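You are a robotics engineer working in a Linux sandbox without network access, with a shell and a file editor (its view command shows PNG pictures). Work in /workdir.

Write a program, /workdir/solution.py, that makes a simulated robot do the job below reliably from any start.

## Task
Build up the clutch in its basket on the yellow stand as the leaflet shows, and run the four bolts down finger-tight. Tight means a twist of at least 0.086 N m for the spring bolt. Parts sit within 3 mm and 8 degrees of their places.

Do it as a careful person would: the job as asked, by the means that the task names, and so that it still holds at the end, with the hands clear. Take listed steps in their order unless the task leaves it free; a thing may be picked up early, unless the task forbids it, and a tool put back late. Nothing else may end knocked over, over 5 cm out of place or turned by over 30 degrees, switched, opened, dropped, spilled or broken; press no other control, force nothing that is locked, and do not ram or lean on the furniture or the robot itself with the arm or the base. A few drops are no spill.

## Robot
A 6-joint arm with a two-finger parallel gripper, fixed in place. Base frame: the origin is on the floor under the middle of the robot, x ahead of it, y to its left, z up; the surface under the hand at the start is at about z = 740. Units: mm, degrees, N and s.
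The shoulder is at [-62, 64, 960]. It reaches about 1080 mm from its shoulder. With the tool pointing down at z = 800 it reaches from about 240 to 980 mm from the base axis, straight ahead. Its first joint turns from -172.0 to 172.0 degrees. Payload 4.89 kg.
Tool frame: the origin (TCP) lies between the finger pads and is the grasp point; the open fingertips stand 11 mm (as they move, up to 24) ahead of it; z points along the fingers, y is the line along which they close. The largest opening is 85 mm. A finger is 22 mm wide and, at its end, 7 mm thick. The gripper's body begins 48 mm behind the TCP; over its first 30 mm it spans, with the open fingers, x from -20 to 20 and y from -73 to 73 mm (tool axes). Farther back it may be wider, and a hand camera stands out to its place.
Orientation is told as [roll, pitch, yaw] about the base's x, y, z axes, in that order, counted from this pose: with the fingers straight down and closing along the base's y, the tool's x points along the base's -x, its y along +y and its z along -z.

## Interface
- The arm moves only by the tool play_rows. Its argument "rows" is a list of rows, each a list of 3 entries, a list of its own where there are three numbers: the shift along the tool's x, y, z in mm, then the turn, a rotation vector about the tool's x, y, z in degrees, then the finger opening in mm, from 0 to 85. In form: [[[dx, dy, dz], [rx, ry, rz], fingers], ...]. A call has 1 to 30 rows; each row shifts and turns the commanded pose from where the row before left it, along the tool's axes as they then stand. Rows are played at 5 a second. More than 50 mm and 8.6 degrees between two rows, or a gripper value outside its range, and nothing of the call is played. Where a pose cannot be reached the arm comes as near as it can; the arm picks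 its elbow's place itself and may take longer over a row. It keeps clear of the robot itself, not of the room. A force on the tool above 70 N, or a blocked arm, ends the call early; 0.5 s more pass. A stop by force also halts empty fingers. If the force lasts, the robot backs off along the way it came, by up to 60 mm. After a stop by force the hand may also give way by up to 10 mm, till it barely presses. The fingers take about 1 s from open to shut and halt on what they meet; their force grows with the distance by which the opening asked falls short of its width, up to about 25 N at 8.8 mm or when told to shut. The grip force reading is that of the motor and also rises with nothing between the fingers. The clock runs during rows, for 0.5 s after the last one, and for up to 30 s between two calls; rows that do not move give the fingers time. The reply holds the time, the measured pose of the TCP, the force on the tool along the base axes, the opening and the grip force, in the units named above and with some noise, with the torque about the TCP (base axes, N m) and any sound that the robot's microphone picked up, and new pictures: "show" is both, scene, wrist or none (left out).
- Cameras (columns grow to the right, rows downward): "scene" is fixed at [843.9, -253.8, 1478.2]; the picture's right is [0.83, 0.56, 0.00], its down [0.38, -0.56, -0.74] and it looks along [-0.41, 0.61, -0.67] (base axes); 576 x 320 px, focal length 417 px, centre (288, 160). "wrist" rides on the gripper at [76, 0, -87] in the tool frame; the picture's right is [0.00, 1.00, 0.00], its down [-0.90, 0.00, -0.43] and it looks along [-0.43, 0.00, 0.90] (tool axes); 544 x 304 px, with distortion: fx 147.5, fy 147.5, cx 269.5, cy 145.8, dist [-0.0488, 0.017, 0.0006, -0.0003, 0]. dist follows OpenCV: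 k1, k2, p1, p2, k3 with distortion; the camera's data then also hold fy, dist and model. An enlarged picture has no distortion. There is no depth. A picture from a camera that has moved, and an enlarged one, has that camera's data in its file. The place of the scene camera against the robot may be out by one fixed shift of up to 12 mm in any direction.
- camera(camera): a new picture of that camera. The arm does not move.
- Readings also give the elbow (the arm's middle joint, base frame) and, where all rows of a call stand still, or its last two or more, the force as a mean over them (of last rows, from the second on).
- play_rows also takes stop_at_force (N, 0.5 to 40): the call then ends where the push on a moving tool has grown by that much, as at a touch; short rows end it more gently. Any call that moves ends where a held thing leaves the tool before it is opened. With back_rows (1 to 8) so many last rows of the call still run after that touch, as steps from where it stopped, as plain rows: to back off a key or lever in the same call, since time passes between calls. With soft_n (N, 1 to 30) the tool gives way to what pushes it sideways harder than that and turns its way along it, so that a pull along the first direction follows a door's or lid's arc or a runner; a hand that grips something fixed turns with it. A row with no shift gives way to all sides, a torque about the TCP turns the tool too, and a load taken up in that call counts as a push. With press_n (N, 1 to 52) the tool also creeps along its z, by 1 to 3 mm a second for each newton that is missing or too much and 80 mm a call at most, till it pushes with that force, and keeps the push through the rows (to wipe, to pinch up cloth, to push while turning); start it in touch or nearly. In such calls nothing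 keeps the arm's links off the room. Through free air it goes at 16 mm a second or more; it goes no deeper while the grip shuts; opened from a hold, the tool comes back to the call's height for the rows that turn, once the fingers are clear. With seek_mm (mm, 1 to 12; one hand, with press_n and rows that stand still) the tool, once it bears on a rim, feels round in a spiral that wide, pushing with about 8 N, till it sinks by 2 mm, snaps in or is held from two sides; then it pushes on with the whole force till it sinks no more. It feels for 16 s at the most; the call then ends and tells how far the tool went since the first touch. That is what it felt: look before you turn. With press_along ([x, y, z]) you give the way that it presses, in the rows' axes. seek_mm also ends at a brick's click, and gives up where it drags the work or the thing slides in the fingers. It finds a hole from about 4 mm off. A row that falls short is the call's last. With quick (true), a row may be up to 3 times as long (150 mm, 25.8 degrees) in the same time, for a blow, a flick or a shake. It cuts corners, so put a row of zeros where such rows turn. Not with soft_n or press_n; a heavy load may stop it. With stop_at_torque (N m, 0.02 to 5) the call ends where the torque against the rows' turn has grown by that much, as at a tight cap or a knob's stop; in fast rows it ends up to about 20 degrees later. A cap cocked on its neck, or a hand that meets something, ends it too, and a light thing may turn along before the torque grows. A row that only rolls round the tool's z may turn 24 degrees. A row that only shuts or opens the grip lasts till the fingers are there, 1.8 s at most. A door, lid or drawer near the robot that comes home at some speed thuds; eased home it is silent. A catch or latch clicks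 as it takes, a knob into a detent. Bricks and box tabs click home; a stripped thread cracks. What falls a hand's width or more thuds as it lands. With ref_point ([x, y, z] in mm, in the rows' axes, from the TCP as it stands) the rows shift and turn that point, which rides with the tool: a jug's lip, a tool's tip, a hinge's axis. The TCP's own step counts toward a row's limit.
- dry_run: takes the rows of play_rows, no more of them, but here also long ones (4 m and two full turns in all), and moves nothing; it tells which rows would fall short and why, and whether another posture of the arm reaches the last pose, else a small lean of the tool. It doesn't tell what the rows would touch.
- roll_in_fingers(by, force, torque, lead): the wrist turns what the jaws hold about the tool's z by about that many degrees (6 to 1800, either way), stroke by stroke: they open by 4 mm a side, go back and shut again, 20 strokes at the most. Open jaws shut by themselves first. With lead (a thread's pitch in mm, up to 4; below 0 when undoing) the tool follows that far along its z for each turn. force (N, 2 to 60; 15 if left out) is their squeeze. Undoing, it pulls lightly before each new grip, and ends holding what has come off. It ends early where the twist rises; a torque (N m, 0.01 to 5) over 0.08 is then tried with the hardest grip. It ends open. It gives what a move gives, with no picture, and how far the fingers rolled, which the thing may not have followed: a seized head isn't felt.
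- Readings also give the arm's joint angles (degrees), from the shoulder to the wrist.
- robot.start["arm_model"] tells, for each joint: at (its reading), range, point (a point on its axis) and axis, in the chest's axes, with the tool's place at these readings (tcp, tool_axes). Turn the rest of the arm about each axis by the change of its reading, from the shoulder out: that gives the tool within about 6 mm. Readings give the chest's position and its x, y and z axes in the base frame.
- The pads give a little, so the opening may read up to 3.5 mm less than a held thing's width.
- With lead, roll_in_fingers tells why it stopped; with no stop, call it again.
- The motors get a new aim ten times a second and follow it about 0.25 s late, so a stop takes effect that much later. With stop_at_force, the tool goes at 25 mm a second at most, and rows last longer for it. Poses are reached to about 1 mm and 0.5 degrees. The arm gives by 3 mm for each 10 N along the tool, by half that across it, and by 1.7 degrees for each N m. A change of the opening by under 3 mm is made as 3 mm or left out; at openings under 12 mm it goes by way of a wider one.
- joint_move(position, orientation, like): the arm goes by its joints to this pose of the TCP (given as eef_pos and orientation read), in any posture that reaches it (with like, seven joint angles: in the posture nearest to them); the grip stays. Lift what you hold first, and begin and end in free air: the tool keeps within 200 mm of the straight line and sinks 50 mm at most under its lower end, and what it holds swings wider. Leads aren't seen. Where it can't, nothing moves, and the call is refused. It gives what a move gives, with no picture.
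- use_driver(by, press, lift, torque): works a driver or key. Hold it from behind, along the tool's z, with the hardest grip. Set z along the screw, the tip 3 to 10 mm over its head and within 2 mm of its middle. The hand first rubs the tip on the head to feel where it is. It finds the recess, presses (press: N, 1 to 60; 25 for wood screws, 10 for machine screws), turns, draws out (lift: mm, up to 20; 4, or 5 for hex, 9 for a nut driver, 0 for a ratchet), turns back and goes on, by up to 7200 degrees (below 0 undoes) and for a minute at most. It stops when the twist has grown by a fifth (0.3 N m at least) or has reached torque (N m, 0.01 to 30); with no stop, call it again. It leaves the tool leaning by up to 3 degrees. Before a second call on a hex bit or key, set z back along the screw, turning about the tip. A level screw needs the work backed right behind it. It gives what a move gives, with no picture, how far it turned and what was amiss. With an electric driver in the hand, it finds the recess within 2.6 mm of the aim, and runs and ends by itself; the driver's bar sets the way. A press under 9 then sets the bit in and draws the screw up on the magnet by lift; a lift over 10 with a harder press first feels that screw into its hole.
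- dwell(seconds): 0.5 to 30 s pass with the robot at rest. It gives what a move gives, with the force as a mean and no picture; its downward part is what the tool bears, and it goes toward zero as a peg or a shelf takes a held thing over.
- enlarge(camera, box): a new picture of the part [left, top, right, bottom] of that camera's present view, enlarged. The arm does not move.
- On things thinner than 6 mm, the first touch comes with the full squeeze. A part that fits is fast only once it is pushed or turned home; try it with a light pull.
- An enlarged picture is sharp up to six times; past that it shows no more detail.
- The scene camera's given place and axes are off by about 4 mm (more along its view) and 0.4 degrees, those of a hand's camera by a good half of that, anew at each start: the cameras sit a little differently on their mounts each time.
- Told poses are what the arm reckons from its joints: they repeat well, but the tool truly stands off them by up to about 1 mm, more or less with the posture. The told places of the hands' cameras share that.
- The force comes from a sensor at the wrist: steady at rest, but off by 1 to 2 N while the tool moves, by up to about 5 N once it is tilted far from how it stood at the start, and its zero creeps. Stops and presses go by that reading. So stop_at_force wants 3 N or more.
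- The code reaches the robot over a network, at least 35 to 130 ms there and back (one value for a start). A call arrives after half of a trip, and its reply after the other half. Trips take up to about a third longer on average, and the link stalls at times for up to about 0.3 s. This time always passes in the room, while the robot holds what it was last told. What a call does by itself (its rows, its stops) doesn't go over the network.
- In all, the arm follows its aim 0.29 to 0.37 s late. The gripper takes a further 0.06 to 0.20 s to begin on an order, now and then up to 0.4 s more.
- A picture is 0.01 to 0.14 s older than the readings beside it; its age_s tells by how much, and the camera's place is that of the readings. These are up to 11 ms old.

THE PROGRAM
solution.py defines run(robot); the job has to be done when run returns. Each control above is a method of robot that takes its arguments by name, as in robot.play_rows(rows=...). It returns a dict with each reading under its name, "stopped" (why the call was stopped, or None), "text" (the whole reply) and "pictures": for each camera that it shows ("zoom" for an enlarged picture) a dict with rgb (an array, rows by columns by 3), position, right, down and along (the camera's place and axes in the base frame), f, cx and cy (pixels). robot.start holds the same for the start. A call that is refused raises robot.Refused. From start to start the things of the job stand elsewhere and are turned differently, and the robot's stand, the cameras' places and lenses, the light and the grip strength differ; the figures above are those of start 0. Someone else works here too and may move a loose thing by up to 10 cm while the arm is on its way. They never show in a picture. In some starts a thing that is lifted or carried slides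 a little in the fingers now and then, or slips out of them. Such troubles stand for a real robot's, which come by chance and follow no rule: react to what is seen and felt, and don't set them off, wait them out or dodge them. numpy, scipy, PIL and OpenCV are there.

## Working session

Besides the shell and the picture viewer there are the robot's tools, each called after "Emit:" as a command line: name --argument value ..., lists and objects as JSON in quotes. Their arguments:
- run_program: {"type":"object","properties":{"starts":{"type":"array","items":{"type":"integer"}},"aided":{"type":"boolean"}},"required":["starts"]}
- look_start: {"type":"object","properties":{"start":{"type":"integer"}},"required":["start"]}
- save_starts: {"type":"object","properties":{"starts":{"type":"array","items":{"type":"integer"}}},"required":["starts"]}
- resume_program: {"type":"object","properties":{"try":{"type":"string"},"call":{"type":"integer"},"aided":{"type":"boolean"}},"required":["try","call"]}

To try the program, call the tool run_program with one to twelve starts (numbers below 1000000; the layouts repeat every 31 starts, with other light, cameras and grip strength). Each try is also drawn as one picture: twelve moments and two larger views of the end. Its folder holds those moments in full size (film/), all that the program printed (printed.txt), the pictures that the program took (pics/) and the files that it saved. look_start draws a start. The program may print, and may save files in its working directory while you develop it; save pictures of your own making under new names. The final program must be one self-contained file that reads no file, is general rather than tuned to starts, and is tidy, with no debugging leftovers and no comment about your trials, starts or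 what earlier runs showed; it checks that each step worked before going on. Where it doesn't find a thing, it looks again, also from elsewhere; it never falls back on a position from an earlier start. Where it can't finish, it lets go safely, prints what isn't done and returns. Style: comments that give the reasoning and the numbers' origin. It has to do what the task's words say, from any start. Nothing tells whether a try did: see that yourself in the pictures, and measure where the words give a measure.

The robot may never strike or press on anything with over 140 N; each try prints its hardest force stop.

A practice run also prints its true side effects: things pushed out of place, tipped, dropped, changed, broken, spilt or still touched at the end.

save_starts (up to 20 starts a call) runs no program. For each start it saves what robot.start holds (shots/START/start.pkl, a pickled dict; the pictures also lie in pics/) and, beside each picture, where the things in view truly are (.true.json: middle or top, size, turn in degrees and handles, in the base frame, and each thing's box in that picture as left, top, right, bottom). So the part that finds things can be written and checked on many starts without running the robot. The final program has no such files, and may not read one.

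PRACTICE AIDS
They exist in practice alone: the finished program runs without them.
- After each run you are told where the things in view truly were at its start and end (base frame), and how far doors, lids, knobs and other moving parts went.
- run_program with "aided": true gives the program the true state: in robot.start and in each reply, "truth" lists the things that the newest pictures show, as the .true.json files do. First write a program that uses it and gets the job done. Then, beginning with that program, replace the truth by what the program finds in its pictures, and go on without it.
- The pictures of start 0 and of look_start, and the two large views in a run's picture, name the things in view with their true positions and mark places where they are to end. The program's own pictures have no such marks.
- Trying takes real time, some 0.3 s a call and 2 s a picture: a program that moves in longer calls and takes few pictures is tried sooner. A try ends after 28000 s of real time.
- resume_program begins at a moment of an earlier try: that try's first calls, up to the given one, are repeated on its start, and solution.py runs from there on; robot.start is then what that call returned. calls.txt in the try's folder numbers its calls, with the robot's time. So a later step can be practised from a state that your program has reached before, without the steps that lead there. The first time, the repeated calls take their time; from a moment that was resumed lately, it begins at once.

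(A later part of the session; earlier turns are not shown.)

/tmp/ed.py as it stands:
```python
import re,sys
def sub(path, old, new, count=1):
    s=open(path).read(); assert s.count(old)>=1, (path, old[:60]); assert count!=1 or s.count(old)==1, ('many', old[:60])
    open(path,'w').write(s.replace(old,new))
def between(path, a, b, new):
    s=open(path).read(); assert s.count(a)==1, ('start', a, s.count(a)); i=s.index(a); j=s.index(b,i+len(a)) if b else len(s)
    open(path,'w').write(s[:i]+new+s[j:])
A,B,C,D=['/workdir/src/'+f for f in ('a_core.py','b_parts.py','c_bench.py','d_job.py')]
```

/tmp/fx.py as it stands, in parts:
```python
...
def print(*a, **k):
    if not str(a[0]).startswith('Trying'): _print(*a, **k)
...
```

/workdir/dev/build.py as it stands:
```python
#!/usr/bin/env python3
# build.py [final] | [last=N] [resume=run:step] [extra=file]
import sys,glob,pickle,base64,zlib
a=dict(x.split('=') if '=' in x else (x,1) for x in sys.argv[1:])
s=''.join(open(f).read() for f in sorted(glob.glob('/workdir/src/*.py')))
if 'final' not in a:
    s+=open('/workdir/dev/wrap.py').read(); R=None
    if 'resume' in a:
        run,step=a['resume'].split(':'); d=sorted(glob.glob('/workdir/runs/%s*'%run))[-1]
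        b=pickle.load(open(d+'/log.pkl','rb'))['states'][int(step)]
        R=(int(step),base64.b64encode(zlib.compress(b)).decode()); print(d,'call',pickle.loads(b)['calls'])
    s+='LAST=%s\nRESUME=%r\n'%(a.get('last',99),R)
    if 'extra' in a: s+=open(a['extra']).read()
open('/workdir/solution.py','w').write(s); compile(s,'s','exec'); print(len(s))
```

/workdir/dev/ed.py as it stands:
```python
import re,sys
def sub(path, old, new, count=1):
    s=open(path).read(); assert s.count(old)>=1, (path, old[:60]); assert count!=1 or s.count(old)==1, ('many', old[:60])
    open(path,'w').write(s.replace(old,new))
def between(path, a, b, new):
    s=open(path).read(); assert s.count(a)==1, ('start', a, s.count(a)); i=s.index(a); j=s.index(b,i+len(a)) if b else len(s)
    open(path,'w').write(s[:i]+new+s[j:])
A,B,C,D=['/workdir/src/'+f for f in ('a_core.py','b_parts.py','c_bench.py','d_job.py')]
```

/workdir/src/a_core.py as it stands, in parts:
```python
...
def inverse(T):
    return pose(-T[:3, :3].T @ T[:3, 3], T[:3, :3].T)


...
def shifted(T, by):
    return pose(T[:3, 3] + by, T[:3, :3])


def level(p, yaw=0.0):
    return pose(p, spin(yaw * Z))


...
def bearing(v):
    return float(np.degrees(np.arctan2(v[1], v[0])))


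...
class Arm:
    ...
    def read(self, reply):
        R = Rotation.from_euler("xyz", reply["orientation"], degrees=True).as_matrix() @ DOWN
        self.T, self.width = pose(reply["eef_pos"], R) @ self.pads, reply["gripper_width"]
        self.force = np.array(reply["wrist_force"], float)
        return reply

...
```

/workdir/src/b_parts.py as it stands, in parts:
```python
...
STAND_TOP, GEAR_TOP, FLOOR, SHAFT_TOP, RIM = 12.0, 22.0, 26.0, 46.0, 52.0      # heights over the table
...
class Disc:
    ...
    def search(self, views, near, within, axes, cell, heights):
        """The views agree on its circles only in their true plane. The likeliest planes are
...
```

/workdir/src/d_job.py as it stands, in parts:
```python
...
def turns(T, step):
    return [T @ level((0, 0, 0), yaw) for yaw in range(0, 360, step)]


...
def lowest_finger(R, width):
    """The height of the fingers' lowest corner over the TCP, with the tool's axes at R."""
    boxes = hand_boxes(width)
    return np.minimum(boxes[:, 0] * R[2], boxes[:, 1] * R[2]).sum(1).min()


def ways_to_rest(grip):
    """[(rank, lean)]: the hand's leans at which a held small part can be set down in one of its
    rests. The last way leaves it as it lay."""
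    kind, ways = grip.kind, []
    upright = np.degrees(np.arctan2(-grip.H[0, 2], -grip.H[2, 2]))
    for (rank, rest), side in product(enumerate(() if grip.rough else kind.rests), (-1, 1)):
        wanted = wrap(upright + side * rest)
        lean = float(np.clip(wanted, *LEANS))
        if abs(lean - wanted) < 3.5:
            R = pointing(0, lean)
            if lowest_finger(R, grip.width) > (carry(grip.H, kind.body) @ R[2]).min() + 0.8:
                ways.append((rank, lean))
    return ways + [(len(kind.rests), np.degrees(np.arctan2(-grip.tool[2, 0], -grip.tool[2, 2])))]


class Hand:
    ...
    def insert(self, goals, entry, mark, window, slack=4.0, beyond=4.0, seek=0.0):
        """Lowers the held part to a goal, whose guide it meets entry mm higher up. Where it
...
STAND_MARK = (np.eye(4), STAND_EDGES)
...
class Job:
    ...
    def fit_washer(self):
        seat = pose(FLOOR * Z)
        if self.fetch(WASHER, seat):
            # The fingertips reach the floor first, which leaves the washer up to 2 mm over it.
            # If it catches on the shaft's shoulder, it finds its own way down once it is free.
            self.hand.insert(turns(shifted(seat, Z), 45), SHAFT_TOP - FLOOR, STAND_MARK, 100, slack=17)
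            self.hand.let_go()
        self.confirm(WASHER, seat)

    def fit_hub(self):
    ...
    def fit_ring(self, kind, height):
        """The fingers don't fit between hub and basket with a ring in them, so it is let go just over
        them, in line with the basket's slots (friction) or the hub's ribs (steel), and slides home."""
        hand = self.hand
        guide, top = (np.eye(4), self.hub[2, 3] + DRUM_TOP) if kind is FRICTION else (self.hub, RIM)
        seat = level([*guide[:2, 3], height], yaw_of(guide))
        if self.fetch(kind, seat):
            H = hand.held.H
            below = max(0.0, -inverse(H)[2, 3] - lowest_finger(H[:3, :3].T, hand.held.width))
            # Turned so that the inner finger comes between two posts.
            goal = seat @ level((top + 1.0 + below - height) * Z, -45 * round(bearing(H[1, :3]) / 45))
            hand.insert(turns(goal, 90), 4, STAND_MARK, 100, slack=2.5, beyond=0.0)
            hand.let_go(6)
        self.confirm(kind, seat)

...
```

Emit:
run_program --starts '[91,51,53,54,56,61]' --aided true

```text
start 91: the program ran to its end; ended at 410 s after 196 calls; force stops 0; side effects: none; picture: runs/034_start91/film.png
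truly, at the start (base frame, mm): clutch basket middle [3.0, 737.0, 766.0], turned -50.0 degrees; thrust washer middle [-129.0, 489.0, 758.0], turned 46.0 degrees; clutch hub middle [12.0, 467.0, 772.0], turned -83.0 degrees; friction plate middle [-128.0, 383.0, 758.0], turned 46.0 degrees; steel plate middle [348.0, 864.0, 758.0], turned 45.0 degrees; friction plate middle [-235.0, 488.0, 758.0], turned 46.0 degrees; steel plate middle [242.0, 970.0, 758.0], turned 45.0 degrees; friction plate middle [-130.0, 596.0, 758.0], turned 46.0 degrees; pressure plate middle [136.0, 864.0, 760.0], turned 45.0 degrees; lifter pin middle [266.0, 837.0, 760.0], turned -155.0 degrees; clutch spring middle [219.0, 817.0, 757.0], turned 86.0 degrees; clutch spring middle [227.0, 747.0, 761.0], turned -43.0 degrees; clutch spring middle [131.0, 552.0, 752.0], turned 128.0 degrees; clutch spring middle [426.0, 907.0, 752.0], turned -89.0 degrees; spring bolt middle [363.0, 959.0, 751.0], turned -16.0 degrees; spring bolt middle [296.0, 743.0, 759.0], turned -2.0 degrees
truly, at the end (base frame, mm): clutch basket middle [3.0, 737.0, 766.0], turned -50.0 degrees; clutch hub middle [3.0, 737.0, 791.0], turned -51.0 degrees; friction plate middle [3.0, 737.0, 783.0], turned 40.0 degrees; steel plate middle [2.0, 737.0, 776.0], turned 40.0 degrees; friction plate middle [3.0, 737.0, 778.0], turned 40.0 degrees; steel plate middle [3.0, 736.0, 781.0], turned 38.0 degrees; friction plate middle [4.0, 737.0, 773.0], turned 39.0 degrees; pressure plate middle [136.0, 864.0, 760.0], turned 45.0 degrees; lifter pin middle [266.0, 837.0, 760.0], turned -155.0 degrees; clutch spring middle [219.0, 817.0, 757.0], turned 86.0 degrees; clutch spring middle [227.0, 747.0, 761.0], turned -42.0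 degrees; clutch spring middle [131.0, 552.0, 752.0], turned 128.0 degrees; clutch spring middle [426.0, 907.0, 752.0], turned -89.0 degrees; spring bolt middle [363.0, 959.0, 751.0], turned -16.0 degrees; spring bolt middle [296.0, 743.0, 759.0], turned -2.0 degrees; spring bolt middle [178.0, 658.0, 750.0], turned 69.0 degrees

start 51: the program ran to its end; ended at 551 s after 268 calls; force stops 0; side effects: none; picture: runs/034_start51/film.png
truly, at the start (base frame, mm): clutch basket middle [0.0, 594.0, 766.0], turned 45.0 degrees; thrust washer middle [-169.0, 354.0, 758.0], turned 44.0 degrees; clutch hub middle [-22.0, 349.0, 772.0], turned -142.0 degrees; friction plate middle [-171.0, 248.0, 758.0], turned 44.0 degrees; steel plate middle [312.0, 758.0, 758.0], turned 45.0 degrees; friction plate middle [-275.0, 355.0, 758.0], turned 44.0 degrees; steel plate middle [206.0, 864.0, 758.0], turned 45.0 degrees; friction plate middle [-168.0, 460.0, 758.0], turned 44.0 degrees; pressure plate middle [100.0, 758.0, 760.0], turned 45.0 degrees; lifter pin middle [206.0, 652.0, 762.0], turned 45.0 degrees; clutch spring middle [359.0, 852.0, 748.0], turned 125.0 degrees; clutch spring middle [112.0, 495.0, 752.0], turned 39.0 degrees; clutch spring middle [33.0, 697.0, 752.0], turned -44.0 degrees; clutch spring middle [193.0, 738.0, 761.0], turned -50.0 degrees; spring bolt middle [240.0, 686.0, 764.0], turned 45.0 degrees; spring bolt middle [280.0, 641.0, 759.0], turned -88.0 degrees
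truly, at the end (base frame, mm): clutch basket middle [0.0, 594.0, 766.0], turned 45.0 degrees; clutch hub middle [0.0, 594.0, 791.0], turned -136.0 degrees; friction plate middle [0.0, 594.0, 778.0], turned -45.0 degrees; steel plate middle [0.0, 594.0, 776.0], turned -46.0 degrees; friction plate middle [0.0, 594.0, 783.0], turned -91.0 degrees; steel plate middle [-1.0, 594.0, 781.0], turned -45.0 degrees; friction plate middle [-1.0, 594.0, 773.0], turned -45.0 degrees; pressure plate middle [100.0, 758.0, 760.0], turned 45.0 degrees; lifter pin middle [206.0, 652.0, 762.0], turned 45.0 degrees; clutch spring middle [359.0, 852.0, 748.0], turned 125.0 degrees; clutch spring middle [112.0, 495.0, 752.0], turned 39.0 degrees; clutch spring middle [33.0, 697.0, 752.0], turned -44.0 degrees; clutch spring middle [193.0, 738.0, 761.0], turned -50.0 degrees; spring bolt middle [240.0, 686.0, 764.0], turned 45.0 degrees; spring bolt middle [280.0, 641.0, 759.0], turned -88.0 degrees; spring bolt middle [112.0, 534.0, 750.0], turned -162.0 degrees
Trying again: the friction plate has swung in the fingers.
Trying again: the part slipped out of the fingers.

start 53: the program ran to its end; ended at 423 s after 209 calls; force stops 1, the hardest at 70 N; side effects: none; picture: runs/034_start53/film.png
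truly, at the start (base frame, mm): clutch basket middle [418.0, 483.0, 766.0], turned -4.0 degrees; thrust washer middle [164.0, 441.0, 758.0], turned -1.0 degrees; clutch hub middle [314.0, 294.0, 772.0], turned -113.0 degrees; friction plate middle [89.0, 367.0, 758.0], turned -1.0 degrees; steel plate middle [757.0, 365.0, 758.0], turned 0.0 degrees; friction plate middle [90.0, 517.0, 758.0], turned -1.0 degrees; steel plate middle [757.0, 515.0, 758.0], turned 0.0 degrees; friction plate middle [240.0, 515.0, 758.0], turned -1.0 degrees; pressure plate middle [607.0, 515.0, 760.0], turned 0.0 degrees; lifter pin middle [858.0, 354.0, 748.0], turned 110.0 degrees; clutch spring middle [681.0, 492.0, 761.0], turned 98.0 degrees; clutch spring middle [539.0, 291.0, 761.0], turned 79.0 degrees; clutch spring middle [428.0, 282.0, 752.0], turned 10.0 degrees; clutch spring middle [689.0, 266.0, 748.0], turned -167.0 degrees; spring bolt middle [661.0, 392.0, 759.0], turned -98.0 degrees; spring bolt middle [607.0, 413.0, 764.0], turned 0.0 degrees
truly, at the end (base frame, mm): clutch basket middle [418.0, 483.0, 766.0], turned -4.0 degrees; clutch hub middle [417.0, 482.0, 791.0], turned -94.0 degrees; friction plate middle [417.0, 483.0, 778.0], turned -3.0 degrees; steel plate middle [418.0, 483.0, 781.0], turned -5.0 degrees; friction plate middle [418.0, 483.0, 783.0], turned -4.0 degrees; steel plate middle [417.0, 483.0, 776.0], turned -4.0 degrees; pressure plate middle [607.0, 515.0, 760.0], turned 0.0 degrees; lifter pin middle [858.0, 354.0, 748.0], turned 110.0 degrees; clutch spring middle [681.0, 492.0, 761.0], turned 98.0 degrees; clutch spring middle [539.0, 291.0, 761.0], turned 79.0 degrees; clutch spring middle [428.0, 282.0, 752.0], turned 10.0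 degrees; clutch spring middle [689.0, 266.0, 748.0], turned -167.0 degrees; spring bolt middle [661.0, 392.0, 759.0], turned -98.0 degrees; spring bolt middle [607.0, 413.0, 764.0], turned 0.0 degrees; spring bolt middle [480.0, 318.0, 750.0], turned -169.0 degrees; spring bolt middle [609.0, 274.0, 750.0], turned 169.0 degrees

start 54: the program ran to its end; ended at 390 s after 199 calls; force stops 0; side effects: none; picture: runs/034_start54/film.png
truly, at the start (base frame, mm): clutch basket middle [680.0, 91.0, 766.0], turned -93.0 degrees; thrust washer middle [635.0, 349.0, 758.0], turned -91.0 degrees; clutch hub middle [509.0, 217.0, 772.0], turned -168.0 degrees; friction plate middle [561.0, 425.0, 758.0], turned -91.0 degrees; steel plate middle [565.0, -257.0, 758.0], turned -90.0 degrees; friction plate middle [711.0, 423.0, 758.0], turned -91.0 degrees; steel plate middle [715.0, -257.0, 758.0], turned -90.0 degrees; friction plate middle [709.0, 273.0, 758.0], turned -91.0 degrees; pressure plate middle [715.0, -107.0, 760.0], turned -90.0 degrees; lifter pin middle [487.0, -254.0, 751.0], turned 121.0 degrees; clutch spring middle [546.0, -97.0, 761.0], turned 161.0 degrees; clutch spring middle [576.0, 70.0, 752.0], turned 172.0 degrees; clutch spring middle [783.0, 61.0, 752.0], turned 83.0 degrees; clutch spring middle [517.0, -155.0, 761.0], turned -90.0 degrees; spring bolt middle [621.0, -142.0, 759.0], turned -102.0 degrees; spring bolt middle [714.0, -371.0, 750.0], turned 157.0 degrees
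truly, at the end (base frame, mm): clutch basket middle [680.0, 91.0, 766.0], turned -93.0 degrees; clutch hub middle [680.0, 91.0, 791.0], turned 177.0 degrees; friction plate middle [680.0, 91.0, 778.0], turned -93.0 degrees; steel plate middle [680.0, 92.0, 776.0], turned -93.0 degrees; steel plate middle [681.0, 92.0, 781.0], turned -93.0 degrees; friction plate middle [680.0, 91.0, 783.0], turned -92.0 degrees; pressure plate middle [715.0, -107.0, 760.0], turned -90.0 degrees; clutch spring middle [546.0, -97.0, 761.0], turned 161.0 degrees; clutch spring middle [576.0, 70.0, 752.0], turned 172.0 degrees; clutch spring middle [783.0, 61.0, 752.0], turned 83.0 degrees; clutch spring middle [517.0, -155.0, 761.0], turned -90.0 degrees; leaflet middle [965.0, 124.0, 873.0], turned -107.0 degrees; parts board middle [635.0, 349.0, 750.0], turned -91.0 degrees; parts board middle [640.0, -182.0, 752.0], turned -90.0 degrees

start 56: the program ran to its end; ended at 443 s after 205 calls; force stops 0; side effects: none; picture: runs/034_start56/film.png
truly, at the start (base frame, mm): clutch basket middle [729.0, 189.0, 766.0], turned -46.0 degrees; thrust washer middle [467.0, 357.0, 758.0], turned -44.0 degrees; clutch hub middle [487.0, 154.0, 772.0], turned -51.0 degrees; friction plate middle [361.0, 355.0, 758.0], turned -44.0 degrees; steel plate middle [861.0, -148.0, 758.0], turned -49.0 degrees; friction plate middle [466.0, 463.0, 758.0], turned -44.0 degrees; steel plate middle [973.0, -49.0, 758.0], turned -49.0 degrees; friction plate middle [574.0, 358.0, 758.0], turned -44.0 degrees; pressure plate middle [874.0, 64.0, 760.0], turned -49.0 degrees; lifter pin middle [762.0, -35.0, 762.0], turned -49.0 degrees; clutch spring middle [829.0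, -40.0, 761.0], turned -49.0 degrees; clutch spring middle [590.0, 84.0, 752.0], turned -115.0 degrees; clutch spring middle [691.0, 60.0, 752.0], turned 69.0 degrees; clutch spring middle [757.0, -103.0, 761.0], turned -49.0 degrees; spring bolt middle [793.0, -71.0, 764.0], turned -49.0 degrees; spring bolt middle [815.0, -12.0, 759.0], turned -87.0 degrees
truly, at the end (base frame, mm): clutch basket middle [729.0, 189.0, 766.0], turned -46.0 degrees; clutch hub middle [729.0, 189.0, 791.0], turned -46.0 degrees; friction plate middle [729.0, 189.0, 783.0], turned -46.0 degrees; steel plate middle [729.0, 190.0, 781.0], turned -46.0 degrees; friction plate middle [728.0, 189.0, 778.0], turned -46.0 degrees; steel plate middle [728.0, 189.0, 776.0], turned -46.0 degrees; friction plate middle [729.0, 190.0, 773.0], turned -46.0 degrees; pressure plate middle [874.0, 64.0, 760.0], turned -49.0 degrees; lifter pin middle [762.0, -35.0, 762.0], turned -49.0 degrees; clutch spring middle [829.0, -40.0, 761.0], turned -49.0 degrees; clutch spring middle [590.0, 84.0, 752.0], turned -115.0 degrees; clutch spring middle [691.0, 60.0, 752.0], turned 69.0 degrees; clutch spring middle [757.0, -103.0, 761.0], turned -49.0 degrees; spring bolt middle [793.0, -71.0, 764.0], turned -49.0 degrees; spring bolt middle [815.0, -12.0, 759.0], turned -87.0 degrees; spring bolt middle [603.0, 26.0, 750.0], turned 120.0 degrees

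start 61: the program ran to its end; ended at 424 s after 205 calls; force stops 0; side effects: none; picture: runs/034_start61/film.png
truly, at the start (base frame, mm): clutch basket middle [498.0, -598.0, 766.0], turned -124.0 degrees; thrust washer middle [626.0, -350.0, 758.0], turned -133.0 degrees; clutch hub middle [502.0, -324.0, 772.0], turned 43.0 degrees; friction plate middle [622.0, -244.0, 758.0], turned -133.0 degrees; steel plate middle [140.0, -717.0, 758.0], turned -139.0 degrees; friction plate middle [732.0, -346.0, 758.0], turned -133.0 degrees; steel plate middle [237.0, -830.0, 758.0], turned -139.0 degrees; friction plate middle [630.0, -456.0, 758.0], turned -133.0 degrees; pressure plate middle [351.0, -733.0, 760.0], turned -139.0 degrees; lifter pin middle [254.0, -619.0, 762.0], turned -139.0 degrees; clutch spring middle [252.0, -710.0, 761.0], turned -124.0 degrees; clutch spring middle [365.0, -513.0, 752.0], turned -100.0 degrees; clutch spring middle [306.0, -625.0, 761.0], turned -175.0 degrees; clutch spring middle [131.0, -601.0, 748.0], turned -148.0 degrees; spring bolt middle [200.0, -601.0, 757.0], turned 34.0 degrees; spring bolt middle [285.0, -655.0, 764.0], turned -139.0 degrees
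truly, at the end (base frame, mm): clutch basket middle [498.0, -598.0, 766.0], turned -124.0 degrees; clutch hub middle [498.0, -597.0, 791.0], turned 56.0 degrees; friction plate middle [499.0, -598.0, 778.0], turned -124.0 degrees; steel plate middle [499.0, -597.0, 781.0], turned -124.0 degrees; friction plate middle [498.0, -597.0, 783.0], turned -124.0 degrees; steel plate middle [499.0, -597.0, 776.0], turned -124.0 degrees; friction plate middle [498.0, -597.0, 773.0], turned -124.0 degrees; pressure plate middle [351.0, -733.0, 760.0], turned -139.0 degrees; lifter pin middle [254.0, -619.0, 762.0], turned -139.0 degrees; clutch spring middle [252.0, -710.0, 761.0], turned -124.0 degrees; clutch spring middle [365.0, -513.0, 752.0], turned -100.0 degrees; clutch spring middle [306.0, -625.0, 761.0], turned -175.0 degrees; clutch spring middle [131.0, -601.0, 748.0], turned -148.0 degrees; spring bolt middle [200.0, -601.0, 757.0], turned 34.0 degrees; spring bolt middle [285.0, -655.0, 764.0], turned -139.0 degrees; spring bolt middle [342.0, -497.0, 750.0], turned -30.0 degrees
```

```bash
cd /workdir; python3 - <<'E'
import re,glob
for f in sorted(glob.glob('runs/034*/log.txt')):
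    out='';print(f)
    for l in open(f):
        if 'LEAN' in l: out and print('  ',out); out=l.split('LEAN')[1].strip()+': '
        elif out:
            m=re.search(r'in hand moved (\[.*?\] \[.*?\]) share (\S+).*? (t\d+) z',l)
            if m: out+=re.sub(r'\s+',' ',' '.join(m.groups()))+' | '
            for w in ('picked w','inserted left','TROUBLE','STOPS','steered','feel True','set down'):
                if w in l: out+=l[l.index(w):].strip()[:42].split('|')[0]+' | '
    print('  ',out)
E
grep -B6 -A2 STOPS runs/034_start53/log.txt | cut -c1-220
```

```text
runs/034_start51/log.txt
   5 12: picked w17.5 | [-0.3 -0.75 -0.08] [ 0.5 1. -1.3] 0.83 t1 | inserted left -0.1 | 
   5 18: picked w13.2 | [-0.09 -0.29 -0.16] [ 0.1 -0.2 -0.9] 0.97 t0 | inserted left -0.0 | 
   0 12: picked w17.5 | TROUBLE the friction plate has swung in th | feel True went 19.2 of 21.0 [-0.1 -0.1  0. | set down [-274.9  355.6  765.4] lean -19 | picked w17.2 | [ 0.17 0.28 -0.12] [-0.5 -0.1 0.7] 0.90 t0 | inserted left 0.5 | 
   5 0: TROUBLE the part slipped out of the finger | picked w13.2 | [ 0.82 0.22 -0.15] [ 0.1 -0.3 -0.2] 0.97 t0 | inserted left -0.0 | 
   0 18: picked w17.5 | [-2.04 0.29 -0.63] [-1.9 -0. 3.1] 0.82 t0 | inserted left -0.3 | 
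runs/034_start53/log.txt
   0 12: picked w17.1 | [-0.82 -0.04 -0.05] [-0.5 2.1 -1. ] 0.90 t3 | inserted left -0.9 | 
   5 0: picked w13.3 | [-0.23 0.31 -0.34] [0.8 0.3 0.6] 0.95 t0 | inserted left -0.4 | 
   0 18: picked w17.7 | [-1.29 -0.22 -0.6 ] [ 1.7 -0.4 -0.9] 0.79 t0 | inserted left 0.9 | 
   5 12: picked w13.3 | [-0.58 -0.18 -0.39] [ 0.4 -0.1 0.7] 0.95 t0 | inserted left 0.1 | 
   5 18: picked w17.7 | [ 3.59 0.36 -0.25] [ 0.4 -0.9 3.1] 0.61 t3 | inserted left -0.7 | 
runs/034_start54/log.txt
   0 12: picked w17.1 | [ 0.33 0.09 -0.19] [0.3 0.1 0.1] 0.91 t0 | inserted left 0.0 | 
   5 0: picked w13.2 | [ 0.77 0.6 -0.09] [-0.2 -0.1 0.3] 0.96 t1 | inserted left -0.4 | 
   0 18: picked w17.6 | [-0.65 0.13 -0.53] [-0.8 0.1 0.9] 0.92 t0 | inserted left -0.1 | 
   5 12: picked w13.2 | [ 0.95 -0.17 -0.22] [0.9 0.3 0.3] 0.97 t0 | inserted left -0.0 | 
   5 18: picked w17.6 | [ 3.23 -0.03 -1.19] [-1.1 0.2 -1.9] 0.89 t1 | inserted left 0.1 | 
runs/034_start56/log.txt
   0 12: picked w17.6 | [-1.31 -0.33 -0.07] [ 0.7 1.2 -3.1] 0.81 t0 | inserted left -0.3 | 
   5 0: picked w13.2 | [ 0.54 0.49 -0.4 ] [ 0.2 -0.1 0.3] 0.99 t0 | inserted left -0.0 | 
   0 18: picked w17.6 | [-1.18 -0.69 -0.65] [ 1.8 0.5 -1.8] 0.84 t0 | inserted left 0.2 | 
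   5 12: picked w13.2 | [ 0.56 -0.19 -0.19] [0.7 0.1 0. ] 0.99 t0 | inserted left -0.4 | 
   5 18: picked w17.6 | [ 2.45 0.41 -0.45] [-0.2 0.8 1.1] 0.77 t1 | inserted left 0.6 | 
runs/034_start61/log.txt
   5 0: picked w17.3 | [ 1.18 -0.04 -0.16] [0.6 0. 0.6] 0.91 t0 | inserted left 0.5 | 
   0 18: picked w13.3 | [-0.32 0.23 -0.3 ] [ 0.3 0.2 -0.2] 1.00 t0 | inserted left 0.0 | 
   5 12: picked w17.6 | [ 2.34 -0.07 -0.38] [-1.1 -0.2 -1.8] 0.89 t0 | inserted left -0.9 | 
   5 18: picked w13.3 | [ 0.17 -0.16 -0.24] [0.4 0.2 0.7] 0.96 t0 | inserted left -0.3 | 
   0 12: picked w17.3 | [ 0.1 0.21 -0.13] [-0.3 -0. -0.1] 0.90 t0 | inserted left 0.1 | 
runs/034_start91/log.txt
   0 12: picked w17.6 | [-1.71 -0.89 -0.31] [ 1.4 0.2 -2.4] 0.90 t0 | inserted left 0.7 | 
   5 0: picked w13.3 | [ 0.37 0.52 -0.49] [0.5 0.3 0.1] 0.97 t0 | inserted left -0.3 | 
   0 18: picked w17.6 | [-2.37 -0.72 -0.35] [ 1.7 1.2 -3.1] 0.74 t0 | inserted left 0.1 | 
   5 12: picked w13.3 | [ 1.73 0.54 -0.39] [ 0. -0. 0.7] 0.89 t0 | inserted left -0.3 | 
   5 18: picked w17.6 | [-1.45 -0.8 -0.76] [ 1.7 0.4 -2.6] 0.83 t0 | inserted left 0.9 | 
[44 87]  picked w37.5
[46 92]   in hand moved [-0.27 -0.11 -0.09] [ 0.  -0.4  0. ] share 0.87 at [417.6 481.4 811.5] TRUE [418.0, 482.0, 813.0] y-19.0 t1 z[812.0, 814.0]
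[46 92]   aim off [-0.34 -0.16 -0.  ] share 0.96
[50 101]    feel True went 26.4 of 31.3 [-0.8 -0.5  1. ]
[50 101]  inserted left 0.9
[51 101] STOPPED stopped in row 1: the force on the tool passed its limit at  [416.8, 482.2, 789.0] of 1 since pick 14.0
[51 101] STOPS 1, the hardest at 70 N stopped in row 1: the force on the tool passed its limit at 70 N (the readings are from after the stop); the commanded pose is now the measured one
[56 112]  confirmed thrust washer [416.5 481.3 766.4] y1.7 t0.2 0.89 off [-1.1 -0.4  0.4] TRUE [416.0, 482.0, 767.0] y-15.0 t0 z[766.0, 768.0]
[56 112] == STEP 3 fit the hub cpu 9
```

```bash
cd /workdir; python3 - <<'E'
exec(open('/workdir/dev/ed.py').read())
sub(D,'''            # The fingertips reach the floor first, which leaves the washer up to 2 mm over it.
            # If it catches on the shaft's shoulder, it finds its own way down once it is free.
            self.hand.insert(turns(shifted(seat, Z), 45), SHAFT_TOP - FLOOR, STAND_MARK, 100, slack=17)
''','''            # If it catches on the shaft's shoulder, it finds its own way down once it is free.
            drop = drop_height(self.hand.held)
            entry = SHAFT_TOP - FLOOR - drop
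            self.hand.insert(turns(shifted(seat, drop * Z), 45), entry, STAND_MARK, 100, slack=entry - 2, beyond=0.0)
''')
sub(D,'''            H = hand.held.H
            below = max(0.0, -inverse(H)[2, 3] - lowest_finger(H[:3, :3].T, hand.held.width))
            # Turned so that the inner finger comes between two posts.
            goal = seat @ level((top + 1.0 + below - height) * Z, -45 * round(bearing(H[1, :3]) / 45))
''','''            # Turned so that the inner finger comes between two posts.
            turn = -45 * round(bearing(hand.held.H[1, :3]) / 45)
            goal = seat @ level((top + drop_height(hand.held) - height) * Z, turn)
''')
sub(D,'''def ways_to_rest(grip):''','''def drop_height(grip):
    """How high over a top a thin part is let go. The fingertips, which reach below it, stay 2 mm clear,
    since they jam if they open while they bear on something."""
    return 2.0 + max(0.0, -inverse(grip.H)[2, 3] - lowest_finger(grip.H[:3, :3].T, grip.width))


def ways_to_rest(grip):''')
E
awk 'length>120' src/*.py; sed -n '/def set_down/,/self.let_go()/p' src/d_job.py; grep -h -A1 "feel True" runs/0[23]*/log.txt | grep -B1 "set down" | grep "feel" | awk '{print $6,$8}' | sort -k2,2 -k1n | awk '{a[$2]=a[$2]" "$1} END{for(k in a) print k, substr(a[k],1,400)}'
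```

```text
    def set_down(self):
        """Puts a small part on a free spot and a large one back where it belongs."""
        arm, grip = self.arm, self.held
        kind = grip.kind
        if isinstance(kind, Disc) and not grip.rough:
            hover = self.handiest(turns(shifted(self.homes[kind], HOVER * Z), 45)) @ inverse(grip.H)
        else:
            hover = shifted(self.resting_place(), HOVER * Z)
        self.bench.haul(hover, grip)
        if not arm.feel(-(HOVER - 3) * Z):
            arm.feel(-9 * Z, gently=9, force=3.0)
        self.bench.loose.append(Sighting(kind, carry(arm.T @ grip.H, kind.middle), 2.0))
        self.let_go()
9.0  0.0 0.0 0.1 0.2 0.2 0.3 0.4 0.5 0.5 0.6 0.6 0.6 0.7 0.9 0.9 1.1 1.1 1.1 1.2 1.2 1.3 1.3 1.3 1.3 1.3 1.3 1.3 1.3 1.4 1.4 1.5 1.5 1.6 1.7 1.7 1.7 1.7 1.7 1.8 1.8 1.8 1.9 1.9 1.9 2.0 2.0 2.0 2.0 2.1 2.1 2.1 2.1 2.1 2.2 2.2 2.2 2.2 2.2 2.3 2.3 2.3 2.3 2.4 2.4 2.4 2.5 2.5 2.5 2.5 2.5 2.5 2.6 2.6 2.6 2.6 2.6 2.6 2.6 2.7 2.7 2.7 2.7 2.7 2.7 2.7 2.7 2.8 2.8 2.8 2.8 2.9 2.9 2.9 2.9 2.9 2.9 3.0 3.0 3.0 3.0
21.0  8.8 19.2 20.5
```

```bash
cd /workdir; python3 dev/build.py
```

```text
116226
```

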